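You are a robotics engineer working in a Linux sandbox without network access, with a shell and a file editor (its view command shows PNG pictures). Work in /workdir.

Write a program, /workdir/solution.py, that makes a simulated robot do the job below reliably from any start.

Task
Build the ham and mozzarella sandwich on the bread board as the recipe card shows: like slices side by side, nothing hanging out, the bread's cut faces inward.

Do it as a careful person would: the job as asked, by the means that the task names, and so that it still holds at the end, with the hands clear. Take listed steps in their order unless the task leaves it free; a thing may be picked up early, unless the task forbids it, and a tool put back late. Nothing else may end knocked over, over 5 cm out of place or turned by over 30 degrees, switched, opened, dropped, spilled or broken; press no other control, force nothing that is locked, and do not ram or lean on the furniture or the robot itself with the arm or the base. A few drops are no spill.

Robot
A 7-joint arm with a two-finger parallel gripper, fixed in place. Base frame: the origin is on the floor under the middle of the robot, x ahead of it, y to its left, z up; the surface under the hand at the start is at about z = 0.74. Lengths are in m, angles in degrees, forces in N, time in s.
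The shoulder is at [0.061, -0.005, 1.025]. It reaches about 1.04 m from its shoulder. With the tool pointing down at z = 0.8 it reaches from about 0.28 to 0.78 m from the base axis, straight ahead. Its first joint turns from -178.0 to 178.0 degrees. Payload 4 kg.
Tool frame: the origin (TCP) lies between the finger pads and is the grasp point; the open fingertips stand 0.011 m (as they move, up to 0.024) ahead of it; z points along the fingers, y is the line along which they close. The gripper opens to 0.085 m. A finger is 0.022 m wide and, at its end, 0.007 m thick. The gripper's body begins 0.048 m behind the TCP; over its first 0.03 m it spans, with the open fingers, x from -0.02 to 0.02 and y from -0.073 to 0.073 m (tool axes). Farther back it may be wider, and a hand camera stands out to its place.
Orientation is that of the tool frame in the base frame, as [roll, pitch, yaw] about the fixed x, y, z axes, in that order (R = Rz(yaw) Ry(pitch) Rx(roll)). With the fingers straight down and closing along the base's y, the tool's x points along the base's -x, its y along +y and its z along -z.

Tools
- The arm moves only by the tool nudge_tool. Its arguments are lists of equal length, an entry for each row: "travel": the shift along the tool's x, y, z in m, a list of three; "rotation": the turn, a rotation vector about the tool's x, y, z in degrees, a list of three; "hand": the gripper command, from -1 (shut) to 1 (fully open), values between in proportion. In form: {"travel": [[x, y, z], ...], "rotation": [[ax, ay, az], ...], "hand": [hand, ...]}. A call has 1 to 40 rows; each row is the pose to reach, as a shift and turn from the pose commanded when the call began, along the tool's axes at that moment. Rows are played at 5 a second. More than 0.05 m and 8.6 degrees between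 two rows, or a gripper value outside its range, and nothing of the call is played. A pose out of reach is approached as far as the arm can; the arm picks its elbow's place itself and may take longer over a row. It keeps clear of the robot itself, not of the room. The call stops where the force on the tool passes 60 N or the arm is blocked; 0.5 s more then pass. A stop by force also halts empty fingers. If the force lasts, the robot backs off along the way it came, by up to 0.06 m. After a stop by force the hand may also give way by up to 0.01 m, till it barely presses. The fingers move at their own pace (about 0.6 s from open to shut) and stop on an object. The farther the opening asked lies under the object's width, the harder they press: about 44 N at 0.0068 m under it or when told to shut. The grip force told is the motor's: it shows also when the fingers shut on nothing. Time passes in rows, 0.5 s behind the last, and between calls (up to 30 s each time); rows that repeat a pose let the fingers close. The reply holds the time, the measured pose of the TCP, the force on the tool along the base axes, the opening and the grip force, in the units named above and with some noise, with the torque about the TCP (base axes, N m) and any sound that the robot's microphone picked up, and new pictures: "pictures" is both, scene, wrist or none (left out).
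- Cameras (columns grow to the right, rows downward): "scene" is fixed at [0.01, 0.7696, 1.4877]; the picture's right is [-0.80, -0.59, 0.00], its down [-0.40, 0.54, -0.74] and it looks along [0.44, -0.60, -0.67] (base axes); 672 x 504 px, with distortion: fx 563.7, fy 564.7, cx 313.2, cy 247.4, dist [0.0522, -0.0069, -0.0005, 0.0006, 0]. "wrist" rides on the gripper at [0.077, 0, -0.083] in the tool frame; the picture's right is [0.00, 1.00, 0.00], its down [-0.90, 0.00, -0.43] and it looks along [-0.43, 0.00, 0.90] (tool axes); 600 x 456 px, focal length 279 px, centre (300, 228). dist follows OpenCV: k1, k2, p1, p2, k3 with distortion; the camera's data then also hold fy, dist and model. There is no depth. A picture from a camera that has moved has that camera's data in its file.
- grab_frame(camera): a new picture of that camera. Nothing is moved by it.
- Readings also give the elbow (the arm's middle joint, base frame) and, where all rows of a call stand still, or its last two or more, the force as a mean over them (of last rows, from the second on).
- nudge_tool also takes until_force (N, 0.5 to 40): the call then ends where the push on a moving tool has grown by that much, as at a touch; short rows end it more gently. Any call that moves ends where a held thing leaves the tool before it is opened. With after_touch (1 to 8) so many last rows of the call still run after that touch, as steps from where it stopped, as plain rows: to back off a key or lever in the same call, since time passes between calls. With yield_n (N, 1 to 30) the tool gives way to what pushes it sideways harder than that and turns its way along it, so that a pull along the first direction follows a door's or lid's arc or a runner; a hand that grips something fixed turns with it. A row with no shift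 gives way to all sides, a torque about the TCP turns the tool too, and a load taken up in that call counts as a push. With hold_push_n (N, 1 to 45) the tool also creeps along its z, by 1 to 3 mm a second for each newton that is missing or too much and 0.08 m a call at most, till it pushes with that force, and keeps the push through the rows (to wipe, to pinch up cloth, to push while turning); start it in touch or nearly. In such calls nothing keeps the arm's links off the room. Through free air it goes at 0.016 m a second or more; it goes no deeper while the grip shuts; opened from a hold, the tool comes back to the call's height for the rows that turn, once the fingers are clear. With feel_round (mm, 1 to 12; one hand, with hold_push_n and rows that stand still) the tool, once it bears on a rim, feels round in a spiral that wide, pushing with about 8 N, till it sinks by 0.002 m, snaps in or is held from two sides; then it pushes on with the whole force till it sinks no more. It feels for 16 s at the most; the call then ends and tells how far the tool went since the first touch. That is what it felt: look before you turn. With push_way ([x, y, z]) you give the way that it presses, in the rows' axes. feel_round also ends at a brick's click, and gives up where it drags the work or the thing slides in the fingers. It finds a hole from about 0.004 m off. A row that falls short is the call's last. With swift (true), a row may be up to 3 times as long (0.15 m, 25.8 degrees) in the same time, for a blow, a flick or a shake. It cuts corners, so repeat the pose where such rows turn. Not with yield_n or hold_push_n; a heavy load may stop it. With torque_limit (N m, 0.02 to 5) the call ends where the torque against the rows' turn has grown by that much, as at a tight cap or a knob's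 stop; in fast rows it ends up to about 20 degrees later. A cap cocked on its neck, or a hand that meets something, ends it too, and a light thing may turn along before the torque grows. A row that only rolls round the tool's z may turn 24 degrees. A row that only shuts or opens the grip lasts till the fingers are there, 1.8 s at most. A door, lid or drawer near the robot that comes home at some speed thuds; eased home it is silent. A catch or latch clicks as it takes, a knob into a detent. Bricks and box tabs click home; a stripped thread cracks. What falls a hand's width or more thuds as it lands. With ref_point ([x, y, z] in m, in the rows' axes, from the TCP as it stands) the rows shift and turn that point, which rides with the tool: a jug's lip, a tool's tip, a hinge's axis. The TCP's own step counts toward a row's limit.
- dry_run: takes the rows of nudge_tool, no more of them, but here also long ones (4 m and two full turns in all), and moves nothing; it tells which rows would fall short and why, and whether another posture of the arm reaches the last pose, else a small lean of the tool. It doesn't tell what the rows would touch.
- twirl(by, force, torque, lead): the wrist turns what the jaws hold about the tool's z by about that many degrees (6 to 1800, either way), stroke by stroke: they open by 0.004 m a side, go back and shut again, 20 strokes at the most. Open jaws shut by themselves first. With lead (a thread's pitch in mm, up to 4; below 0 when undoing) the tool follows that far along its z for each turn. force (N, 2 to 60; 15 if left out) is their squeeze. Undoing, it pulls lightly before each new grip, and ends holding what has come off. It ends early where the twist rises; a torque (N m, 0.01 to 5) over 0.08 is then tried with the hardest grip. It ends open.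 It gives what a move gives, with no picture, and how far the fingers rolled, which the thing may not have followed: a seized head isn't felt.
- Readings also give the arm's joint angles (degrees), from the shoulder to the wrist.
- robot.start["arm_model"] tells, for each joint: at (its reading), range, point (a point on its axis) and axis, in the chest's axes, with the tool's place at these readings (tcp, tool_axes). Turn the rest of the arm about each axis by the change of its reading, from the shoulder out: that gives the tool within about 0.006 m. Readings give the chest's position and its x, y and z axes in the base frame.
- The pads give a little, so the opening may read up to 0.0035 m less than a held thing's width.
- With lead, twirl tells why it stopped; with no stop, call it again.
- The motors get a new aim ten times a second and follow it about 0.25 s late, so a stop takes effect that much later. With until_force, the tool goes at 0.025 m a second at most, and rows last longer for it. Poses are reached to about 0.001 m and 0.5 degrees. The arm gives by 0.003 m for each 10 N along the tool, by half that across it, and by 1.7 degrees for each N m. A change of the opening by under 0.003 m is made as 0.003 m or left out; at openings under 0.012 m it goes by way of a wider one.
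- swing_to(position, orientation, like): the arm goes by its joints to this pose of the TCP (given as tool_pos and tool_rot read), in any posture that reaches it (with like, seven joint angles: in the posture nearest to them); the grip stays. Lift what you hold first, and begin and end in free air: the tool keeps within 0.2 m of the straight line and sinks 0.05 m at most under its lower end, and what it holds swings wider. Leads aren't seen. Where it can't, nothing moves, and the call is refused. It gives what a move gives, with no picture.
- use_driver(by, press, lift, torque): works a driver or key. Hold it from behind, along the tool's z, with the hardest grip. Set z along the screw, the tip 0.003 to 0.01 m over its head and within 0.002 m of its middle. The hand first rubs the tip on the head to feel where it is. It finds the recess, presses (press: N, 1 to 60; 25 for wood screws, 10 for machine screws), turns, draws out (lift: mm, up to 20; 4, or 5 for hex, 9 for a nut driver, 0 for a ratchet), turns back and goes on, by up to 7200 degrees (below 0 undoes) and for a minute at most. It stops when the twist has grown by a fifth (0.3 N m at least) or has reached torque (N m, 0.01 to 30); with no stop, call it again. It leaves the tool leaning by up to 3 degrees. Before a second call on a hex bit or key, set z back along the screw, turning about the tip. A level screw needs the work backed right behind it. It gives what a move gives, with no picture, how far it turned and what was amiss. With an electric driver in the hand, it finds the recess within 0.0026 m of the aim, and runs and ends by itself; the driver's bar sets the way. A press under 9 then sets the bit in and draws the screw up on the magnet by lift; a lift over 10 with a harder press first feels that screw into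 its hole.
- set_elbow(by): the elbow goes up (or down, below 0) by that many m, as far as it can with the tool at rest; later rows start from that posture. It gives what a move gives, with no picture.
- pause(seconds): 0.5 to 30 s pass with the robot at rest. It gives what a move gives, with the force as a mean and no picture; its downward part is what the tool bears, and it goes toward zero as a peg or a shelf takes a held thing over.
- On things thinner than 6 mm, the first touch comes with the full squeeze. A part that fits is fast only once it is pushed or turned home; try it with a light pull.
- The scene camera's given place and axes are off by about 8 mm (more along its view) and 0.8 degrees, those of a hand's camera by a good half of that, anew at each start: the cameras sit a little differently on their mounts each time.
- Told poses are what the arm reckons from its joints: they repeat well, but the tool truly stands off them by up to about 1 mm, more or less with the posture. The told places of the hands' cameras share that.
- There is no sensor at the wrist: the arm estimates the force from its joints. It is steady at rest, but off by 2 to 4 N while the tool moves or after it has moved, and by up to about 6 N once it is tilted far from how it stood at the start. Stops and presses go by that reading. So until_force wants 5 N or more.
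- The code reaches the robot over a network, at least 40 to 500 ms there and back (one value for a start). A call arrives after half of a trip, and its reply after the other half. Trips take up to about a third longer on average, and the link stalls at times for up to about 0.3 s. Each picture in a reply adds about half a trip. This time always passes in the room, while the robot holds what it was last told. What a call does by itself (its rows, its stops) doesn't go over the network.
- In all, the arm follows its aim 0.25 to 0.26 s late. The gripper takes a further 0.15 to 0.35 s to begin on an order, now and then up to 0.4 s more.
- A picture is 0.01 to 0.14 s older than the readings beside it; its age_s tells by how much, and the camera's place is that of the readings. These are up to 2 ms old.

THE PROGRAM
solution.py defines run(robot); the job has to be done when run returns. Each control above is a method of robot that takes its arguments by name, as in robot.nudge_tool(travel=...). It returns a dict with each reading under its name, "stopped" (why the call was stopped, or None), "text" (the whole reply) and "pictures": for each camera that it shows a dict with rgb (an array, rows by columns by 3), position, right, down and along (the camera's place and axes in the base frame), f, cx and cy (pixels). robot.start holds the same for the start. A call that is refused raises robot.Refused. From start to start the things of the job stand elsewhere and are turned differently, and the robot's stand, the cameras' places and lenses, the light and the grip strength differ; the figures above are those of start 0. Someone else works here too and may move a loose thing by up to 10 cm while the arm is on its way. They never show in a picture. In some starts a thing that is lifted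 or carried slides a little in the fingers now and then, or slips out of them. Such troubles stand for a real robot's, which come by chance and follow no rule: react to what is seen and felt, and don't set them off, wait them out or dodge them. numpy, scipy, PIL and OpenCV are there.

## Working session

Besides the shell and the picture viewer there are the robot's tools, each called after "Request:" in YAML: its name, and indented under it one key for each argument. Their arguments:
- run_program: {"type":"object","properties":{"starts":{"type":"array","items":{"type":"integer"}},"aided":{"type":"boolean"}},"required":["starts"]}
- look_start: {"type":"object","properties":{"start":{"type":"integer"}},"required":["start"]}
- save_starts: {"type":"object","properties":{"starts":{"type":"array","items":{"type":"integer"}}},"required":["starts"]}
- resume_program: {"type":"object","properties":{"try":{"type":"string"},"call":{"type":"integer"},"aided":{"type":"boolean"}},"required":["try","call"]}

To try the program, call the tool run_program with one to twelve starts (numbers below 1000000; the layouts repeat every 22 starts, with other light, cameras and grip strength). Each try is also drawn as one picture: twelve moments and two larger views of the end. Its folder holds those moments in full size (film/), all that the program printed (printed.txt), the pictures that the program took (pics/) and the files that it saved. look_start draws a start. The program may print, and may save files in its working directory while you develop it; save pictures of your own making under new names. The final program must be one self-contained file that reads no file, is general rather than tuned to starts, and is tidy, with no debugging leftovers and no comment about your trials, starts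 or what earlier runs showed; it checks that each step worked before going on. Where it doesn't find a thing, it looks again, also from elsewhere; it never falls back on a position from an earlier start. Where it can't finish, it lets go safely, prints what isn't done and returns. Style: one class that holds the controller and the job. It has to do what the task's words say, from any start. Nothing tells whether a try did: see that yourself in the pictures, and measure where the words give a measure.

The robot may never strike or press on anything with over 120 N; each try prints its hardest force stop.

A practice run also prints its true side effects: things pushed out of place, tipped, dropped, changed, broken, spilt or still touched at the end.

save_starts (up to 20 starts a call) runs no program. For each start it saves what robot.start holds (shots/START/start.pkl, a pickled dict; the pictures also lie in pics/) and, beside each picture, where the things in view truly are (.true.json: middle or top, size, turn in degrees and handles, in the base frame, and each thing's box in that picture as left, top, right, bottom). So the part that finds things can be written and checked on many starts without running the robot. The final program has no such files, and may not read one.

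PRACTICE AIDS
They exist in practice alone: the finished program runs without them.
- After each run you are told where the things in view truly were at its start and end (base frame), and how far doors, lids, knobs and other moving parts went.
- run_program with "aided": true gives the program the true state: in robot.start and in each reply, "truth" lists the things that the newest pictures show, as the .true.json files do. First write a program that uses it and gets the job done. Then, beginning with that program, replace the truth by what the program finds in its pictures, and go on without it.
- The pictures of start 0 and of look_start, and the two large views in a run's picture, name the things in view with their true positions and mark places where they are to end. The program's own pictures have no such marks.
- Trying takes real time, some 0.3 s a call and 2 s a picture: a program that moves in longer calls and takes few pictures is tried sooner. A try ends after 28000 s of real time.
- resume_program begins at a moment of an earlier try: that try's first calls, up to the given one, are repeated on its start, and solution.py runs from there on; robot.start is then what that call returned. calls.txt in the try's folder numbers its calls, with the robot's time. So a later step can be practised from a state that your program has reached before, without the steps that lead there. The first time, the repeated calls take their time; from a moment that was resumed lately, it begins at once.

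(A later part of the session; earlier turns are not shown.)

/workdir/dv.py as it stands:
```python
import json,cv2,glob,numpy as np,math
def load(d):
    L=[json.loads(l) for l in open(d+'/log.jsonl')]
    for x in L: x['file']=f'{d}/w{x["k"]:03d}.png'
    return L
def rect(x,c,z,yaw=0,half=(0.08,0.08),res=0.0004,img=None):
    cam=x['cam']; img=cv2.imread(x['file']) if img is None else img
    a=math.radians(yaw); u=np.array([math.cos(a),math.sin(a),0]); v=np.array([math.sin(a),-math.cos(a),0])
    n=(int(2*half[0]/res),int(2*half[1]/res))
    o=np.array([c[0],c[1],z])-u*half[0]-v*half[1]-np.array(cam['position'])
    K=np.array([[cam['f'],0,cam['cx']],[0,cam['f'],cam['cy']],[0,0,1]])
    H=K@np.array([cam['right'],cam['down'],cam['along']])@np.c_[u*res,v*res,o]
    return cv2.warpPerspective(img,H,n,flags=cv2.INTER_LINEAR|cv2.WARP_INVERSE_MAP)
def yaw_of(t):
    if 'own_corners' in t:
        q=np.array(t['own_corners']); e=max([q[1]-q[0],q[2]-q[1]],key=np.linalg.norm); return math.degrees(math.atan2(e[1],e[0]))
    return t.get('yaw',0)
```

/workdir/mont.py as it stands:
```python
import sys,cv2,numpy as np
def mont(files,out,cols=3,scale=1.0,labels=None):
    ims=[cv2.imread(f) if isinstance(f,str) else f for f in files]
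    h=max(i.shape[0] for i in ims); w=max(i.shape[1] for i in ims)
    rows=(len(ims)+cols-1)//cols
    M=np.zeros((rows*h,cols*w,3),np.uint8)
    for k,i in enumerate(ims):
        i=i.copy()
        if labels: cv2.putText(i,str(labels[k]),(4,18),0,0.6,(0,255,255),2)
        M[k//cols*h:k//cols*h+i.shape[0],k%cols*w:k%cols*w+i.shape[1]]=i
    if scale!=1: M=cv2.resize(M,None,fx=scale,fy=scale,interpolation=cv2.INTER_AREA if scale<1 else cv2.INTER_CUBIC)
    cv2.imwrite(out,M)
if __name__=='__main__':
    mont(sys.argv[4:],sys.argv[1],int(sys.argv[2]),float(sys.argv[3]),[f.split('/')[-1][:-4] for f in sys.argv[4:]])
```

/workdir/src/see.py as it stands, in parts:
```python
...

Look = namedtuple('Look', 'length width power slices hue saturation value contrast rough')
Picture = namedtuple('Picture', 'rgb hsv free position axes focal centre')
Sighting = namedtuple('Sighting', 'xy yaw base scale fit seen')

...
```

View /workdir/start0/pics/000_scene.png

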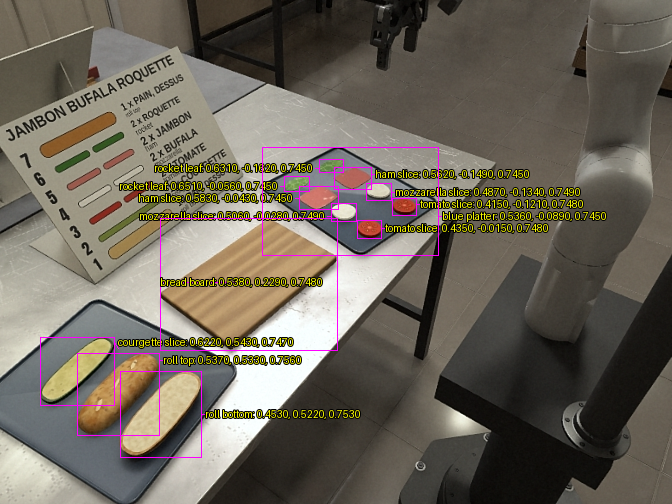

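```bash
cd /workdir && ls shots/0 shots/0/pics; python3 - <<'E'
import json,glob,math
from dv import yaw_of
for s in range(22):
    T={}
    for f in glob.glob(f'shots/{s}/**/*.true.json',recursive=True):
        d=json.load(open(f)); d=d if isinstance(d,list) else d.get('things',d)
        for t in d: T[(t['name'],tuple(t['centre']))]=t
    o=[]
    for (n,c),t in sorted(T.items()):
        if n in('bread board','roll top','courgette slice','roll bottom','blue platter') or 'card' in n: o.append('%s(%.2f,%.2f,%d)'%(n.replace('roll ','')[:4],c[0],c[1],yaw_of(t)%180))
    print(s,' '.join(o))
E
cat shots/0/pics/000_scene.true.json | head -50
```

```text
shots/0:
pics
start.pkl

shots/0/pics:
000_scene.json
000_scene.png
000_scene.true.json
000_wrist.json
000_wrist.png
000_wrist.true.json
0 blue(0.54,-0.09,79) brea(0.54,0.23,86) cour(0.62,0.54,97) bott(0.45,0.52,97) top(0.54,0.53,97)
1 brea(0.57,0.20,85) cour(0.61,0.56,111) bott(0.45,0.50,111) top(0.53,0.53,111)
2 blue(0.49,-0.15,93) brea(0.53,0.17,114) cour(0.55,0.52,89) bott(0.38,0.52,89) top(0.46,0.52,89)
3 blue(0.54,-0.04,87) brea(0.51,0.22,8) cour(0.54,0.64,103) bott(0.37,0.60,103) top(0.46,0.62,103)
4 blue(0.65,-0.09,89) brea(0.66,0.21,32) cour(0.69,0.53,89) bott(0.52,0.53,89) top(0.61,0.53,89)
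5 blue(0.57,-0.10,96) brea(0.55,0.23,85) cour(0.66,0.57,96) bott(0.49,0.55,96) top(0.58,0.56,96)
6 blue(0.58,-0.06,95) brea(0.62,0.22,165) cour(0.69,0.53,82) bott(0.52,0.55,82) top(0.61,0.54,82)
7 blue(0.59,-0.11,100) brea(0.58,0.24,85) cour(0.66,0.55,79) bott(0.49,0.58,79) top(0.57,0.56,79)
8 brea(0.67,0.17,2) cour(0.67,0.47,92) bott(0.50,0.46,92) top(0.59,0.46,92)
9 brea(0.54,0.25,164) cour(0.61,0.56,99) bott(0.45,0.53,99) top(0.53,0.55,99)
10 brea(0.59,0.20,115) cour(0.66,0.54,94) bott(0.49,0.53,94) top(0.57,0.54,94)
11 brea(0.65,0.26,96) cour(0.68,0.58,97) bott(0.51,0.56,97) top(0.60,0.57,97)
12 blue(0.54,-0.15,93) brea(0.51,0.15,172) cour(0.54,0.49,90) bott(0.37,0.49,90) top(0.45,0.49,90)
13 blue(0.50,-0.15,83) brea(0.51,0.17,159) cour(0.58,0.46,88) reci(0.82,0.14,83) bott(0.41,0.46,88) top(0.49,0.46,88)
14 brea(0.67,0.26,118) cour(0.67,0.58,89) bott(0.50,0.58,89) top(0.59,0.58,89)
15 blue(0.57,-0.21,94) brea(0.52,0.12,7) cour(0.64,0.46,94) bott(0.47,0.44,94) top(0.56,0.45,94)
16 blue(0.64,0.43,78) brea(0.67,0.14,170) cour(0.70,0.42,78) bott(0.53,0.46,78) top(0.62,0.44,78)
17 blue(0.57,-0.07,88) brea(0.52,0.23,171) cour(0.64,0.52,80) bott(0.47,0.55,80) top(0.55,0.54,80)
18 blue(0.55,-0.08,94) brea(0.55,0.21,178) cour(0.64,0.52,92) bott(0.47,0.51,92) top(0.55,0.51,92)
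19 blue(0.64,-0.06,93) brea(0.56,0.24,96) cour(0.66,0.56,82) bott(0.49,0.58,82) top(0.57,0.57,82)
20 blue(0.61,-0.07,83) brea(0.55,0.20,4) cour(0.67,0.49,82) bott(0.51,0.51,82) top(0.59,0.50,82)
21 blue(0.51,-0.11,74) brea(0.53,0.22,20) cour(0.56,0.53,102) reci(0.83,0.19,96) bott(0.40,0.50,102) top(0.48,0.52,102)
{"time_s": 0.0, "things": [{"name": "roll bottom", "centre": [0.453, 0.522, 0.753], "size": [0.144, 0.06, 0.018], "yaw": -83.0, "tilt": 0, "foot_top_z": [0.744, 0.762], "box": [120, 371, 201, 457]}, {"name": "courgette slice", "centre": [0.622, 0.543, 0.747], "size": [0.13, 0.048, 0.007], "yaw": -83.0, "tilt": 0, "foot_top_z": [0.744, 0.751], "box": [40, 337, 114, 405]}, {"name": "tomato slice", "centre": [0.435, -0.015, 0.748], "size": [0.05, 0.05, 0.008], "yaw": -51.0, "tilt": 0, "foot_top_z": [0.744, 0.752], "box": [357, 220, 381, 238]}, {"name": "tomato slice", "centre": [0.415, -0.121, 0.748], "size": [0.05, 0.05, 0.008], "yaw": -1.0, "tilt": 0, "foot_top_z": [0.744, 0.752], "box": [392, 198, 416, 215]}, {"name": "mozzarella slice", "centre": [0.506, -0.028, 0.749], "corners": [[0.482, -0.026, 0.749], [0.505, -0.054, 0.749], [0.533, -0.028, 0.751], [0.505, -0.003, 0.751]], "top_z": 0.753, "box": [331, 203, 356, 221]}, {"name": "mozzarella slice", "centre": [0.487, -0.134, 0.749], "corners": [[0.464, -0.122, 0.749], [0.479, -0.158, 0.75], [0.51, -0.145, 0.749], [0.5, -0.111, 0.749]], "top_z": 0.753, "box": [366, 183, 391, 200]}, {"name": "ham slice", "centre": [0.583, -0.043, 0.745], "corners": [[0.55, -0.069, 0.745], [0.604, -0.08, 0.745], [0.616, -0.016, 0.745], [0.562, -0.006, 0.745]], "top_z": 0.745, "own_corners": [[0.562, -0.006, 0.745], [0.55, -0.069, 0.745], [0.604, -0.08, 0.745], [0.616, -0.016, 0.745]], "lies_open": 1.0, "box": [299, 186, 338, 209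]}, {"name": "ham slice", "centre": [0.562, -0.149, 0.745], "corners": [[0.53, -0.175, 0.745], [0.583, -0.185, 0.745], [0.596, -0.122, 0.745], [0.541, -0.112, 0.745]], "top_z": 0.745, "own_corners": [[0.541, -0.112, 0.745], [0.53, -0.175, 0.745], [0.583, -0.185, 0.745], [0.596, -0.122, 0.745]], "lies_open": 1.0, "box": [334, 167, 371, 189]}, {"name": "rocket leaf", "centre": [0.651, -0.056, 0.745], "corners": [[0.639, -0.086, 0.746], [0.652, -0.089, 0.745], [0.664, -0.025, 0.746], [0.651, -0.024, 0.745]], "top_z": 0.746, "own_corners": [[0.643, -0.03, 0.745], [0.634, -0.077, 0.745], [0.66, -0.083, 0.745], [0.669, -0.034, 0.745]], "lies_open": 1.0, "box": [284, 176, 309, 191]}, {"name": "rocket leaf", "centre": [0.631, -0.162, 0.745], "corners": [[0.619, -0.193, 0.746], [0.632, -0.195, 0.745], [0.649, -0.14, 0.746], [0.623, -0.135, 0.746]], "top_z": 0.746, "own_corners": [[0.623, -0.135, 0.746], [0.614, -0.183, 0.746], [0.639, -0.188, 0.746], [0.649, -0.14, 0.746]], "lies_open": 1.0, "box": [319, 159, 343, 172]}, {"name": "roll top", "centre": [0.537, 0.533, 0.756], "size": [0.144, 0.06, 0.025], "yaw": -83.0, "tilt": 0, "foot_top_z": [0.744, 0.769], "box": [77, 353, 159, 435]}, {"name": "bread board", "centre": [0.538, 0.229, 0.748], "size": [0.28, 0.18, 0.016], "yaw": 86.0, "tilt": 0, "foot_top_z": [0.74, 0.756], "box": [160, 218, 337, 350]}, {"name": "blue platter", "centre": [0.536, -0.089, 0.745], "size": [0.25, 0.31, 0.01], "yaw": -101.0, "tilt": 0, "foot_top_z": [0.74, 0.75], "box": [262, 147, 438, 255]}]}
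```

```bash
cd /workdir && ls runs/013_start11 | head -20; cat runs/013_start11/calls.txt | head -20; tail -c 300 runs/013_start11/calls.txt; python3 - <<'E'
from dv import *
L=load('runs/013_start11')
print([ (x['k'],x['tag']) for x in L][:14])
print(L[1]['cam'])
E
```

```text
calls.txt
film
film.png
log.jsonl
mount.npy
pics
printed.txt
solution.py
w000.png
w001.png
w002.png
w003.png
w004.png
w005.png
w006.png
w007.png
w008.png
w009.png
w010.png
w011.png
1 4.1 s swing_to
2 5.5 s nudge_tool
3 5.9 s grab_frame
4 8.3 s nudge_tool
5 8.7 s grab_frame
6 12.8 s nudge_tool
7 13.3 s grab_frame
8 15.7 s nudge_tool
9 16.1 s grab_frame
10 19.9 s nudge_tool
11 20.4 s grab_frame
12 24.1 s nudge_tool
13 24.5 s grab_frame
14 30.2 s nudge_tool
15 30.6 s grab_frame
16 33.5 s nudge_tool
17 34.9 s nudge_tool
18 36.2 s nudge_tool
19 38.0 s nudge_tool
20 39.4 s nudge_tool

271 464.2 s nudge_tool
272 464.6 s grab_frame
273 466.8 s nudge_tool
274 467.4 s grab_frame
275 470.5 s nudge_tool
276 471.0 s grab_frame
277 473.1 s nudge_tool
278 475.0 s nudge_tool
279 476.5 s nudge_tool
280 478.1 s nudge_tool
281 478.5 s grab_frame
282 480.2 s nudge_tool
283 480.7 s grab_frame
[(0, 'start'), (1, 'survey'), (2, 'survey'), (3, 'survey'), (4, 'cal'), (5, 'cal'), (6, 'cal'), (7, 'board'), (8, 'find roll bottom'), (9, 'grip roll bottom'), (10, 'lift roll bottom'), (11, 'hover roll bottom'), (12, 'placed roll bottom'), (13, 'find courgette slice')]
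{'position': [0.5494, 0.327, 1.1232], 'right': [1.0, -0.0003, -0.002], 'down': [0.0005, -0.9026, 0.4304], 'along': [-0.0019, -0.4304, -0.9026], 'f': 278.8, 'cx': 300.0, 'cy': 228.0, 'age_s': 0.028}
```

```bash
cd /workdir && python3 - <<'E'
from dv import *
from mont import mont
L=load('runs/013_start11')
mont([x['file'] for x in L[1:10]],'my/a.png',3,0.75,[x['tag'] for x in L[1:10]])
E
```

```text
(no output)
```

View /workdir/my/a.png

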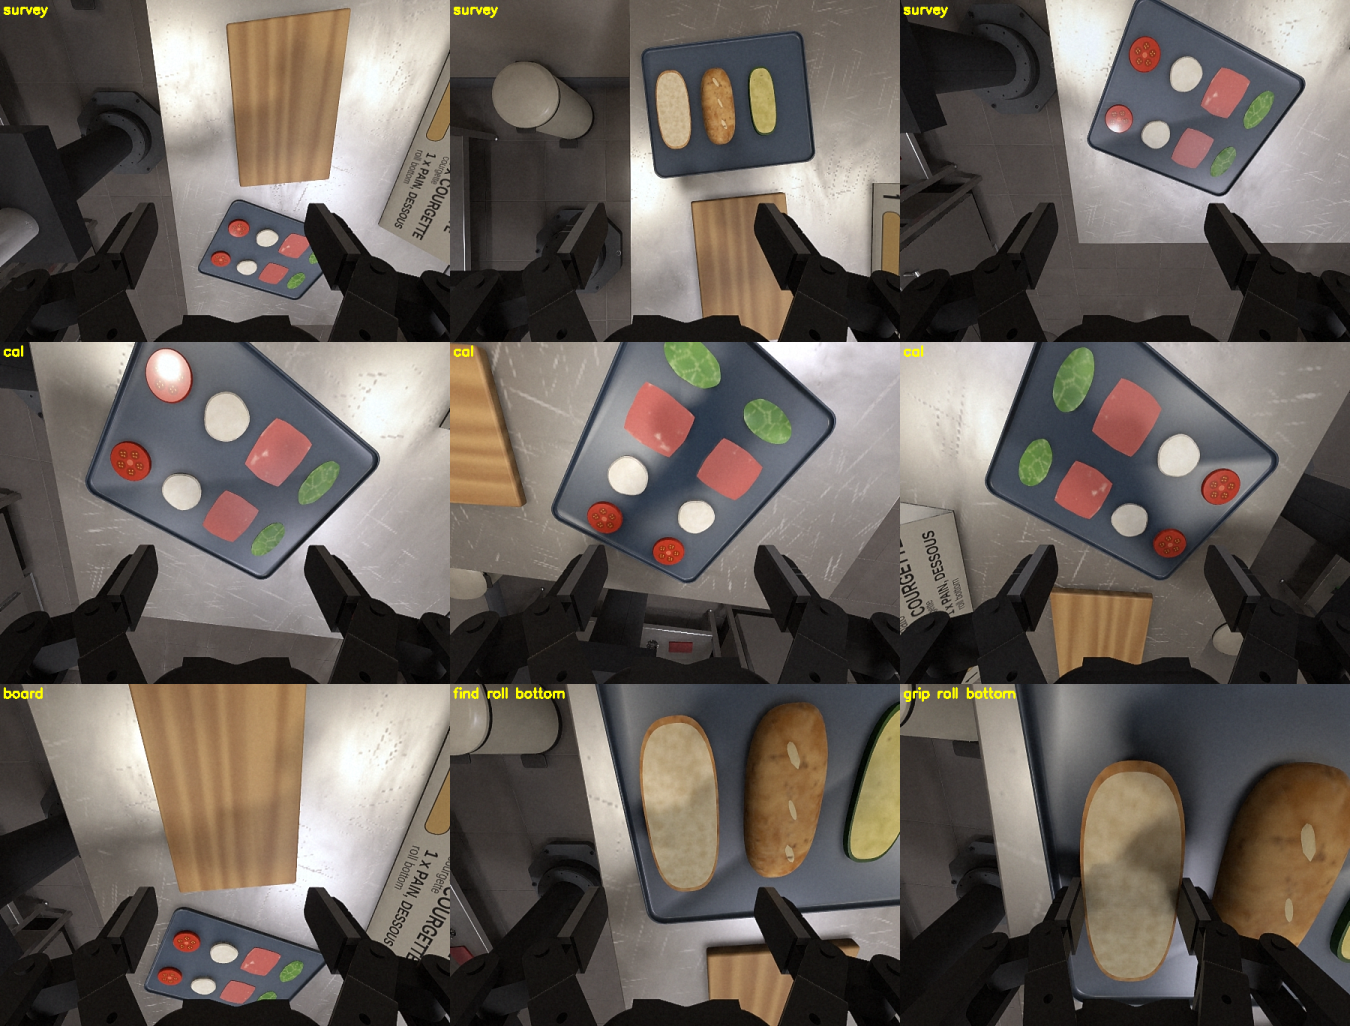

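```bash
cd /workdir && grep -h "STOP\|TEXT" runs/*/printed.txt | sed 's/[0-9.]\+/N/g' | sort | uniq -c | sort -rn | head -20; python3 - <<'E'
import pickle,numpy as np
for s in (0,1,2,3,7,23,31):
    d=pickle.load(open(f'shots/{s}/start.pkl','rb'))
    if s==0: print(d.keys()); print(d['arm_model'])
    print(s,d['tool_pos'],d['tool_rot'],[ (k,d[k]) for k in d if 'chest' in k or 'joint' in k])
E
nproc
```

```text
     29    STOP N stopped in row N: the held thing left the tool; the commanded pose is now the measured one N N
dict_keys(['stopped', 'text', 'time_s', 'tool_pos', 'tool_rot', 'force', 'ft_torque', 'gripper_width', 'grasp_force', 'joint angles', 'elbow', 'chest position', 'chest axes', 'pictures', 'arm_model'])
{'at': [14.57, 13.19, 34.93, 86.75, -7.58, 82.41, -159.32], 'range': [[-175.0, 175.0], [-126.0, 126.0], [-175.0, 175.0], [2.0, 145.0], [-175.0, 175.0], [-117.0, 117.0], [-175.0, 175.0]], 'point': [[0.06, 0.0, -0.1284], [0.0613, -0.0052, 0.0], [0.1094, 0.0007, 0.2048], [0.158, 0.0187, 0.4088], [0.3535, -0.0482, 0.3806], [0.4518, -0.0851, 0.3666], [0.4519, -0.0849, 0.1992]], 'axis': [[0.0, 0.0, 1.0], [-0.2515, 0.9679, 0.0], [-0.2208, -0.0574, -0.9736], [0.3334, 0.9337, -0.1307], [-0.9276, 0.3496, 0.1316], [0.3527, 0.9357, 0.0001], [-0.0006, 0.0001, 1.0]], 'slides': [False, False, False, False, False, False, False], 'tcp': [0.452, -0.0849, 0.0571], 'tool_axes': [[-1.0, -0.0005, -0.0006], [-0.0005, 1.0, -0.0001], [0.0006, -0.0001, -1.0]]}
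0 [0.4521, -0.0848, 1.0818] [180.0, 0.0, -179.9] [('joint angles', [14.6, 13.2, 34.9, 86.7, -7.6, 82.4, -159.3]), ('chest position', [-0.0, 0.0, 1.0247]), ('chest axes', [[1.0, 0.0004, 0.0], [-0.0004, 1.0, 0.0], [0.0, 0.0, 1.0]])]
1 [0.3846, 0.2524, 1.0849] [180.0, -0.1, -180.0] [('joint angles', [24.0, 14.8, -18.3, 83.0, 4.6, 83.1, 137.7]), ('chest position', [-0.0, -0.0, 1.0248]), ('chest axes', [[1.0, 0.0004, 0.0], [-0.0004, 1.0, 0.0], [0.0, 0.0, 1.0]])]
2 [0.4606, -0.2887, 1.0727] [-180.0, 0.1, -179.8] [('joint angles', [-19.5, 26.2, 28.0, 69.7, -12.0, 86.7, -134.2]), ('chest position', [0.0, 0.0, 1.025]), ('chest axes', [[1.0, 0.0004, 0.0], [-0.0004, 1.0, 0.0], [0.0, 0.0, 1.0]])]
3 [0.5433, -0.0235, 1.0095] [180.0, 0.1, -180.0] [('joint angles', [23.4, 29.0, 42.8, 81.5, -19.7, 77.0, -159.8]), ('chest position', [-0.0001, 0.0, 1.0247]), ('chest axes', [[1.0, 0.0004, 0.0], [-0.0004, 1.0, 0.0], [0.0, 0.0, 1.0]])]
7 [0.4277, -0.1631, 1.0637] [180.0, 0.0, -179.9] [('joint angles', [6.9, 14.5, 40.6, 89.5, -9.5, 79.6, -145.4]), ('chest position', [0.0001, -0.0002, 1.0249]), ('chest axes', [[1.0, 0.0004, 0.0], [-0.0004, 1.0, 0.0], [0.0, 0.0, 1.0]])]
23 [0.4064, 0.3269, 0.9785] [-180.0, 0.0, 180.0] [('joint angles', [37.3, 26.3, -9.0, 85.4, 4.3, 68.5, 133.1]), ('chest position', [0.0001, 0.0, 1.0249]), ('chest axes', [[1.0, 0.0, 0.0], [0.0, 1.0, 0.0], [0.0, 0.0, 1.0]])]
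31 [0.5337, -0.1033, 0.9968] [180.0, 0.0, -179.9] [('joint angles', [13.4, 29.6, 41.9, 82.8, -19.9, 75.2, -150.0]), ('chest position', [-0.0, -0.0002, 1.0247]), ('chest axes', [[1.0, 0.0004, 0.0], [-0.0004, 1.0, 0.0], [0.0, 0.0, 1.0]])]
2
```

```bash
mkdir -p /workdir/src && cd /workdir && cat > src/sol.py <<'E'
"""Builds the ham and mozzarella sandwich of the recipe card on the bread board.

The hand camera finds every piece by its colour and outline. Each piece is gripped lightly, carried low, set on its
seat and then looked at again; what does not lie on its seat is fetched and laid anew. A heading is the direction of
the tool's x over the table, and a tilt leans the fingers that way to reach farther.
"""
import math
from collections import Counter, namedtuple

import cv2
import numpy as np
from scipy.optimize import least_squares
from scipy.spatial.transform import Rotation

BOARD, BOTTOM, COURGETTE, TOMATO = 'bread board', 'roll bottom', 'courgette slice', 'tomato slice'
MOZZARELLA, HAM, ROCKET, TOP = 'mozzarella slice', 'ham slice', 'rocket leaf', 'roll top'

# The recipe card from the board up: each piece and how far along the roll it lies from the middle.
RECIPE = ((BOTTOM, 0), (COURGETTE, 0), (TOMATO, 0.029), (TOMATO, 0.029), (MOZZARELLA, 0.029), (MOZZARELLA, 0.029),
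          (HAM, 0.033), (HAM, 0.033), (ROCKET, 0.033), (ROCKET, 0.033), (TOP, 0))

# An outline is a superellipse, given at some (height, size) slices; the contrast is the colour step across it.
Look = namedtuple('Look', 'length width power slices hue saturation value contrast rough')
LOOKS = {
    BOARD: Look(0.280, 0.180, 24, ((0, 1), (0.016, 1)), (22, 42), (0.25, 0.62), 0.3, (1, 0, -1), 0.003),
    BOTTOM: Look(0.136, 0.0573, 2.7, ((0.018, 1),), (35, 62), (0.09, 0.32), 0.35, (-0.4, 0, 1), 0.0015),
    COURGETTE: Look(0.1222, 0.0463, 2.75, ((0.007, 1),), (45, 68), (0.26, 0.65), 0.3, (0.6, 0.4, 0), 0.0015),
    TOMATO: Look(0.0492, 0.0492, 2, ((0, 1), (0.008, 1)), (-35, 23), (0.15, 1), 0.25, (1, -1, 0), 0.0015),
    MOZZARELLA: Look(0.0515, 0.0515, 2, ((0.001, 1), (0.008, 1)), (-60, 300), (0, 0.12), 0.55, (0.2, 0.2, 0.5), 0.003),
    HAM: Look(0.0725, 0.0623, 6, ((0.0015, 1),), (-25, 14), (0.15, 0.66), 0.3, (0.7, -1.2, 0.5), 0.003),
    ROCKET: Look(0.0682, 0.0368, 2.1, ((0.0015, 1),), (76, 140), (0.15, 0.8), 0.2, (-0.6, 1.1, -0.5), 0.003),
    TOP: Look(0.146, 0.0615, 2.8, ((0.003, 1), (0.009, 0.97), (0.015, 0.85), (0.021, 0.55)), (20, 43), (0.3, 0.85),
              0.2, (1, 0, -1), 0.002),
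}

# The openings around and on a piece, the fingertips' height over its underside, the most tilt it can be carried
# with, and how far off its seat (m, degrees) it may lie.
Handling = namedtuple('Handling', 'height wide narrow tips tilt off askew')
HANDLING = {
    BOTTOM: Handling(0.018, 0.072, 0.052, 0.0075, 20, 0.030, 20),
    COURGETTE: Handling(0.007, 0.062, 0.045, 0.001, 28, 0.005, 5),
    TOMATO: Handling(0.008, 0.066, 0.0445, 0.001, 20, 0.005, 90),
    MOZZARELLA: Handling(0.0085, 0.066, 0.047, 0.001, 20, 0.005, 90),
    HAM: Handling(0.002, 0.028, 0, 0, 4, 0.010, 18),
    ROCKET: Handling(0.003, 0.046, 0.021, 0, 4, 0.008, 20),
    TOP: Handling(0.025, 0.074, 0.052, 0.0015, 2, 0.005, 5),
}

Picture = namedtuple('Picture', 'rgb hsv edges free position axes focal centre')
Sighting = namedtuple('Sighting', 'name xy yaw base fit')
Grip = namedtuple('Grip', 'xy heading tilt side')

SHOULDER = np.array([0.06, 0, 1.025])
WRIST, REACH, WRIST_TURN = 0.3095, 0.722, 150
OPEN, FINGER = 0.085, 0.011
TABLE, PLATTER_FLOOR, BOARD_HEIGHT = 0.74, 0.004, 0.016
HAM_PINCH, HAM_FLAP = 0.026, 0.056
TRIES = 9


class SandwichMaker:
    def __init__(self, robot):
        self.robot = robot
        self.reply = robot.start
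        self.opening = OPEN
        self.white = None
        self.mount = np.zeros(6)
        self.table = TABLE
        self.board = None
        self.roll = None
        self.spots = {name: [] for name in LOOKS}
        self.laid = []
        self.tries = Counter()
        self.layings = Counter()
        self.failed = []
        self.holding = None
        self.lost_at = None

    # Geometry

    @staticmethod
    def way(angle):
        return np.array([math.cos(math.radians(angle)), math.sin(math.radians(angle))])

    @staticmethod
    def bearing(vector):
        return math.degrees(math.atan2(vector[1], vector[0]))

    @staticmethod
    def nearest(angle, other, period=180):
        """The angle's equivalent that is nearest to the other angle."""
        return other + (angle - other + period / 2) % period - period / 2

    @staticmethod
    def attitude(heading, tilt):
        return Rotation.from_euler('ZXY', [heading, 180, tilt], degrees=True)

    @staticmethod
    def tip(opening):
        """How far the fingertips stand ahead of the TCP."""
        return math.sqrt(0.0575 ** 2 - (opening / 2 - 0.0057) ** 2) - 0.0335

    @staticmethod
    def outline(look, count=72):
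        """Evenly spaced points round a piece, in its own frame, and their outward normals."""
        angle = np.linspace(0, 2 * math.pi, 721)
        rays = np.c_[np.cos(angle), np.sin(angle)]
        half = np.array([look.length, look.width]) / 2
        dense = rays / (np.abs(rays / half) ** look.power).sum(1, keepdims=True) ** (1 / look.power)
        arc = np.r_[0, np.cumsum(np.linalg.norm(np.diff(dense, axis=0), axis=1))]
        points = dense[np.searchsorted(arc, np.linspace(0, arc[-1], count, endpoint=False))]
        normals = np.sign(points) * np.abs(points / half) ** (look.power - 1) / half
        return points, normals / np.linalg.norm(normals, axis=1, keepdims=True)

    def azimuth(self, point):
        return self.bearing(point[:2] - SHOULDER[:2])

    def put(self, points, xy, yaw):
        """Points of a frame at xy, turned by yaw, in the base frame."""
        c, s = self.way(yaw)
        return points @ np.array([[c, s], [-s, c]]) + xy

    def local(self, points, thing):
        return self.put(points - thing.xy, 0, -thing.yaw)

    def covers(self, thing, points, margin=0.0):
        look = LOOKS[thing.name]
        return (np.abs(self.local(points, thing)) < np.array([look.length, look.width]) / 2 + margin).all()

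    def over(self, grip, z, opening):
        """The TCP that has the fingertips over the grip's place, with their lowest corner at z."""
        tips = np.r_[grip.xy, z + FINGER * math.sin(math.radians(grip.tilt))]
        return tips - self.attitude(grip.heading, grip.tilt).apply([0, 0, self.tip(opening)])

    def overreach(self, tcp, rotation):
        """How much too far out from the shoulder a pose lies."""
        wrist = tcp - rotation.apply([0, 0, WRIST]) - SHOULDER
        return np.linalg.norm(wrist[:2]) - math.sqrt(REACH ** 2 - wrist[2] ** 2)

    def stance(self, grip, z, most):
        """The grip with the least tilt, up to the most, that reaches down to z; None if there is none."""
        for tilt in range(0, most + 1, 2):
            grip = grip._replace(tilt=tilt)
            if self.overreach(self.over(grip, z, 0), self.attitude(grip.heading, tilt)) < 0:
                return grip
        return None

    # Moving

    def pose(self):
        return np.array(self.reply['tool_pos']), Rotation.from_euler('xyz', self.reply['tool_rot'], degrees=True)

    def play(self, rows, **options):
        """Plays rows of (TCP, rotation, opening); tells whether they ran to their end."""
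        tcp, rotation = self.pose()
        back = rotation.inv()
        self.reply = self.robot.nudge_tool(
            travel=[back.apply(row[0] - tcp).tolist() for row in rows],
            rotation=[(back * row[1]).as_rotvec(degrees=True).tolist() for row in rows],
            hand=[2 * row[2] / OPEN - 1 for row in rows], **options)
        self.opening = rows[-1][2]
        stopped = self.reply['stopped']
        if stopped and 'left the tool' in stopped:
            self.lost_at = self.pose()[0][:2]
        elif stopped and not options:
            raise RuntimeError(f'the arm was {stopped}')
        return not stopped

    def path(self, goal, heading, tilt, step):
        """Rows from here to a pose that stay within reach and keep the wrist off its end stop."""
        start, rotation = self.pose()
        ahead = rotation.apply([1, 0, 0])
        first = np.r_[start, self.nearest(self.bearing(ahead), self.azimuth(start), 360),
                      math.degrees(math.asin(ahead[2]))]
        change = np.r_[goal, self.nearest(heading, self.azimuth(goal), 360), tilt] - first
        count = math.ceil(max(np.linalg.norm(change[:3]) / step, np.linalg.norm(change[3:]) / 7.5, 1))
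        rows = []
        for pose in first + np.outer(np.arange(1, count + 1) / count, change):
            tcp, rotation = pose[:3], self.attitude(*pose[3:])
            inward = SHOULDER - tcp + rotation.apply([0, 0, WRIST])
            tcp[:2] += self.way(self.bearing(inward)) * max(self.overreach(tcp, rotation) - 0.007, 0)
            rows.append((tcp, rotation, self.opening))
        return rows

    def move(self, grip, z, step=0.035, within=0.004):
        """Brings the fingertips over the grip's place at height z, or as near as the arm reaches."""
        goal = self.over(grip, z, self.opening)
        for _ in range(8):
            rows = self.path(goal, grip.heading, grip.tilt, step)
            whole = self.play((rows + rows[-1:])[:24])
            tcp, rotation = self.pose()
            miss = np.abs(tcp - rows[-1][0]).max()
            if whole and miss < within and (rotation.inv() * rows[-1][1]).magnitude() < 0.02:
                return
            within += 0.0003
        raise RuntimeError('the arm does not get where it is sent')

    def rise(self, by, step=0.015):
        tcp, rotation = self.pose()
        count = math.ceil(abs(by) / step)
        self.play([(tcp + [0, 0, by * min(row + 1, count) / count], rotation, self.opening)
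                   for row in range(count + 1)])

    def hand(self, opening):
        for _ in range(3):
            if self.play([(*self.pose(), opening)] * 4) and abs(self.reply['gripper_width'] - opening) < 0.005:
                return

    def descend(self, grip, z):
        """Lowers the fingertips gently to z; returns how far short of it they met something."""
        goal = self.over(grip, z, self.opening)
        rows = self.path(goal, grip.heading, grip.tilt, 0.005)
        self.play(rows + rows[-1:], until_force=7)
        return self.pose()[0][2] - goal[2]

    def touch(self, grip, z):
        """Rests the fingertips on a surface that is expected at z; returns its height."""
        short = self.descend(grip, z + 0.003)
        if short > 0.002:
            return z + 0.003 + short
        self.move(grip, z + 0.003, within=0.0007)
        for depth in z - np.array([0.002, 0.005, 0.008, 0.011, 0.014]):
            goal = self.over(grip, depth, self.opening)
            self.play([(goal, self.attitude(grip.heading, grip.tilt), self.opening)] * 2)
            short = self.pose()[0][2] - goal[2]
            if short > 0.0008:
                self.rise(short)
                return depth + short
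        raise RuntimeError('the fingers find no surface under them')

    # Seeing

    def snap(self):
        frame = self.robot.grab_frame(camera='wrist')['pictures']['wrist']
        return self.develop(frame, *self.pose(), self.reply['gripper_width'])

    def develop(self, frame, tcp, rotation, opening):
        """Balances a frame's colours on the steel table, marks its edges and masks the gripper."""
        rgb = frame['rgb'].astype(np.float32) / 255
        if self.white is None:
            low, high = rgb.min(2), rgb.max(2)
            steel = rgb[(low > 0.35) & (high < 0.96) & (high < 1.3 * low)]
            self.white = np.median(steel / steel[:, 1:2], 0)
        rgb = rgb / self.white
        soft = cv2.GaussianBlur(rgb, (0, 0), 0.9)
        hsv = cv2.cvtColor(soft, cv2.COLOR_RGB2HSV)
        hsv[..., 0] = (hsv[..., 0] + 60) % 360 - 60
        slope = np.hypot(cv2.Sobel(soft, -1, 1, 0), cv2.Sobel(soft, -1, 0, 1)).max(2) / 8 / (hsv[..., 2] + 0.15)
        picture = Picture(cv2.GaussianBlur(rgb, (0, 0), 0.6), hsv, np.clip((slope - 0.02) / 0.04, 0, 1),
                          np.ones_like(slope), np.array(frame['position']),
                          np.array([frame['right'], frame['down'], frame['along']]), frame['f'],
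                          np.array([frame['cx'], frame['cy']]))
        pad, tip = opening / 2, self.tip(opening)
        finger = [(0.012, pad - 0.0005, tip + 0.001), (0.012, pad + 0.009, tip + 0.001),
                  (0.014, pad + 0.016, tip - 0.012), (0.014, pad - 0.0005, tip - 0.04), (0.016, pad + 0.02, tip - 0.04)]
        knuckle = [(0.02, pad + 0.022, tip - 0.036), (0.02, pad, tip - 0.038), (0.02, 0.075, -0.055),
                   (0.02, 0.005, -0.055)]
        palm = [(0.04, 0.04, -0.06), (0.04, 0, -0.06)]
        for part in map(np.array, (finger, knuckle, palm)):
            for side in (-1, 1):
                corners = np.vstack([part * [1, side, 1], part * [-1, side, 1]])
                pixels = self.project(picture, tcp + rotation.apply(corners))
                cv2.fillConvexPoly(picture.free, cv2.convexHull(np.int32(pixels)), 0)
        return picture

    def camera(self, picture, mount=None):
        """The camera's place and axes, corrected for how it sits on its mount."""
        mount = self.mount if mount is None else mount
        return picture.position + mount[:3] @ picture.axes, Rotation.from_rotvec(mount[3:]).as_matrix() @ picture.axes

    def project(self, picture, points, mount=None):
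        position, axes = self.camera(picture, mount)
        local = (points - position) @ axes.T
        return local[..., :2] / np.maximum(local[..., 2:], 1e-3) * picture.focal + picture.centre

    def sample(self, picture, layer, xy, z):
        """A layer of the picture where it shows these points; zero outside of the picture."""
        points = np.dstack([xy.reshape(len(xy), -1, 2), np.broadcast_to(z, xy.shape[:-1]).reshape(len(xy), -1)])
        pixels = np.float32(np.clip(self.project(picture, points), -9, 9999))
        return cv2.remap(layer, pixels, None, cv2.INTER_LINEAR).reshape(xy.shape[:-1] + layer.shape[2:])

    @staticmethod
    def coloured(picture, look):
        low, high = (look.hue[0], look.saturation[0], look.value), (look.hue[1], look.saturation[1], 9)
        return np.float32(cv2.inRange(picture.hsv, low, high) > 0) * picture.free

    def share(self, picture, name, xy, z):
        """The part of these points, as far as they are in view, that has the colour of the named thing."""
        colour = self.sample(picture, self.coloured(picture, LOOKS[name]), xy, z)
        return colour.sum() / max(self.sample(picture, picture.free, xy, z).sum(), 1)

    def trace(self, picture, guess, span=0.006):
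        """Fits a thing's outline to the picture's edges near a guess; None where the thing is not there."""
        look, xy, yaw, scale = LOOKS[guess.name], guess.xy, guess.yaw, 1.0
        eye = self.camera(picture)[0]
        shape, outward = self.outline(look)
        heights, sizes = np.array(look.slices).T + [[guess.base], [0]]
        each = np.arange(len(shape))
        stiffness = np.diag([1e-3, 1e-3, 1e-4 if look.length > look.width else 1, 1e-4])
        for reach in (span, span, 0.6 * span, look.rough + 0.001):
            normals = self.put(outward, 0, yaw)
            rings = np.array([self.put(shape * size * scale, xy, yaw) for size in sizes])
            rim = (((rings - eye[:2]) * normals).sum(2) / (eye[2] - heights)[:, None]).argmax(0)
            points, steps = rings[rim, each], np.linspace(-1, 1, 41) * (reach + 0.001)
            probes = [points[:, None] + normals[:, None] * (steps[:, None] + side) for side in (-0.0007, 0.0007)]
            inner, outer = (self.sample(picture, picture.rgb, probe, heights[rim, None]) for probe in probes)
            free = np.minimum(*(self.sample(picture, picture.free, probe, heights[rim, None]) for probe in probes)) > 0.99
            change = (inner - outer) / (inner.max(2, keepdims=True) + 0.15)
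            edge = free * (np.maximum(change @ look.contrast, 0) + 0.15 * np.linalg.norm(change, axis=2))
            best = (edge * (1 - 0.6 * (steps / steps[-1]) ** 2)).argmax(1)
            strength, apart = edge[each, best], np.abs(steps - steps[best, None])
            peak = np.maximum(edge - 0.6 * strength[:, None], 0) * (apart < 0.0013) + 1e-9 * (apart == 0)
            offset = (peak * steps).sum(1) / peak.sum(1)
            seen = free[:, 14:27].all(1)
            weight = clear = seen * np.clip(strength / 0.08, 0, 1)
            arm = points - xy
            lever = np.c_[normals, arm[:, 0] * normals[:, 1] - arm[:, 1] * normals[:, 0], (arm * normals).sum(1)]
            for _ in range(6):
                step = np.linalg.solve(lever.T * weight @ lever + stiffness, lever.T * weight @ offset)
                miss = offset - lever @ step
                weight = clear / (1 + (2 * miss / look.rough) ** 2)
            xy, yaw, scale = xy + step[:2], yaw + math.degrees(step[2]), scale * (1 + step[3])
        fit = (clear * (np.abs(miss) < look.rough)).sum() / max(seen.sum(), 1)
        inside = self.put(np.vstack([shape * size for size in (0.3, 0.6, 0.85)]), xy, yaw)
        colour = self.share(picture, guess.name, inside, heights[-1])
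        if fit < 0.55 or seen.mean() < 0.4 or abs(scale - 1) > 0.14 or colour < 0.4:
            return None
        return guess._replace(xy=xy, yaw=yaw, fit=fit * min(seen.mean() / 0.75, 1))

    def search(self, picture, name, centre, radius, base):
        """The things of that name that lie at height base within a radius of the centre, the clearest first."""
        look = LOOKS[name]
        cell = look.width / 22 + 0.0005
        margin = int((look.length / 2 + 0.008) / cell) + 1
        count = int(radius / cell) + margin
        grid = np.dstack(np.meshgrid(*(middle + np.arange(-count, count + 1) * cell for middle in centre)))
        layers = self.coloured(picture, look), picture.free, cv2.dilate(picture.edges, np.ones((3, 3))) * picture.free
        colour, free, edges = (self.sample(picture, layer, grid, base + look.slices[len(look.slices) // 2][0])
                               for layer in layers)
        yaws = range(0, 180, 10 if look.length > look.width else 180)
        shape, outward = self.outline(look)
        scores = []
        for yaw in yaws:
            body, ring, line = np.zeros((3, 2 * margin + 1, 2 * margin + 1), np.float32)
            border, surround = (np.int32(np.round(self.put(points, 0, yaw) / cell + margin))
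                                for points in (shape, shape + outward * 0.007))
            cv2.fillConvexPoly(body, border, 1)
            cv2.fillConvexPoly(ring, surround, 1)
            cv2.polylines(line, [border], True, 1)
            inside, seen, around, seen_around, lined = (
                cv2.matchTemplate(layer, mask / mask.sum(), cv2.TM_CCORR) for layer, mask in
                ((colour, body), (free, body), (colour, ring - body), (free, ring - body), (edges, line)))
            scores.append(inside / np.maximum(seen, 0.7) * (1 + 0.5 * lined) - 0.7 * around / np.maximum(seen_around, 0.3))
        score, turn = np.max(scores, 0), np.argmax(scores, 0)
        found = []
        for _ in range(8):
            row, column = np.unravel_index(score.argmax(), score.shape)
            if score[row, column] < 0.4:
                break
            guess = Sighting(name, grid[row + margin, column + margin], yaws[turn[row, column]], base, 0)
            sighting = self.trace(picture, guess, 0.003 + 1.5 * cell)
            if sighting and sighting.fit > 0.68:
                found.append(sighting)
            cv2.circle(score, (int(column), int(row)), int(0.7 * look.width / cell), 0, -1)
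        return sorted(found, key=lambda sighting: -sighting.fit)

    def clutter(self, picture, piece):
        """A layer that marks the rims and things around a piece, and in part what is hidden."""
        look = LOOKS[piece.name]
        shape, outward = self.outline(look)
        border = self.put(shape + outward * (0.008 if piece.name in (BOTTOM, COURGETTE) else 0.004), piece.xy, piece.yaw)
        hull = np.vstack([np.c_[border, np.full(len(border), piece.base + z)] for z in (0, look.slices[-1][0])])
        layer = np.where(picture.free > 0, picture.edges, np.float32(0.1))
        return cv2.fillConvexPoly(layer, cv2.convexHull(np.int32(self.project(picture, hull))), 0)

    # Finding things

    def level(self):
        """The height at which the next piece of the recipe is to lie."""
        below = {piece.name for piece in self.laid} - {name for name, _ in RECIPE[len(self.laid):]}
        return self.table + BOARD_HEIGHT + sum(HANDLING[name].height for name in below)

    def on_stack(self, xy):
        return bool(self.laid) and self.covers(self.roll, xy, 0.003)

    def support(self, xy):
        """The height at which a loose piece would lie at that place."""
        if self.on_stack(xy):
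            return self.level()
        return self.table + (BOARD_HEIGHT if self.board and self.covers(self.board, xy) else PLATTER_FLOOR)

    def scan(self, picture, name, centre, radius):
        """The things of that name near a place that are not yet part of the sandwich."""
        if name == BOARD:
            return self.search(picture, name, centre, radius, self.table)
        bases = {self.table + PLATTER_FLOOR, self.table + BOARD_HEIGHT, self.level()}
        return [piece for base in bases for piece in self.search(picture, name, centre, radius, base)
                if abs(self.support(piece.xy) - base) < 0.001
                and all(other.name != name or np.linalg.norm(other.xy - piece.xy) > 0.02 for other in self.laid)]

    def view(self, spot, height, turn=0, tilt=0):
        """A picture of a spot with the fingertips that high over the table."""
        heading = self.azimuth(spot) + turn
        grip = Grip(spot - 0.025 * self.way(heading), heading, tilt, 0)
        z = max(self.table + height, self.level() + 0.075 if self.laid and self.near_stack(spot) else 0)
        if self.opening < OPEN:
            self.hand(OPEN)
        self.move(grip if tilt else self.stance(grip, z, 26) or grip._replace(tilt=26), z)
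        return self.snap()

    def survey(self, wanted, turn=90):
        """Sweeps the table for the wanted things; keeps the places that more than one view agrees on."""
        seen = {name: [] for name in wanted}
        azimuths = np.arange(-36, 60, 18)
        for azimuth in azimuths if self.azimuth(self.pose()[0]) < 10 else azimuths[::-1]:
            spot = SHOULDER[:2] + (0.56 if turn else 0.5) * self.way(azimuth)
            picture = self.view(spot, 0.28, turn, 25)
            for name in wanted:
                for thing in self.scan(picture, name, spot, 0.36):
                    same = [group for group in seen[name] if np.linalg.norm(group[0].xy - thing.xy) < 0.03]
                    if same:
                        same[0].append(thing)
                    else:
                        seen[name].append([thing])
        for name in wanted:
            groups = sorted(seen[name], key=lambda group: -sum(thing.fit for thing in group))
            self.spots[name] += [np.mean([thing.xy for thing in group], 0) for group in groups if len(group) > 1]

    def locate(self, name):
        """Finds a thing where it was last seen, or else anywhere; returns it and the picture that shows it."""
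        spots = self.spots[name]
        views = ((0.26, 0, 25), (0.26, 90, 25)) if name == BOARD else ((0.09, 0), (0.15, 70))
        for turn in (None, 90, 0, -90):
            if turn is not None:
                self.survey([name], turn)
            while spots:
                for view in views:
                    picture = self.view(spots[0], *view)
                    found = self.scan(picture, name, spots[0], 0.13)
                    if found:
                        thing = min(found, key=lambda thing: np.linalg.norm(thing.xy - spots[0]))
                        spots[0] = thing.xy
                        return thing, picture
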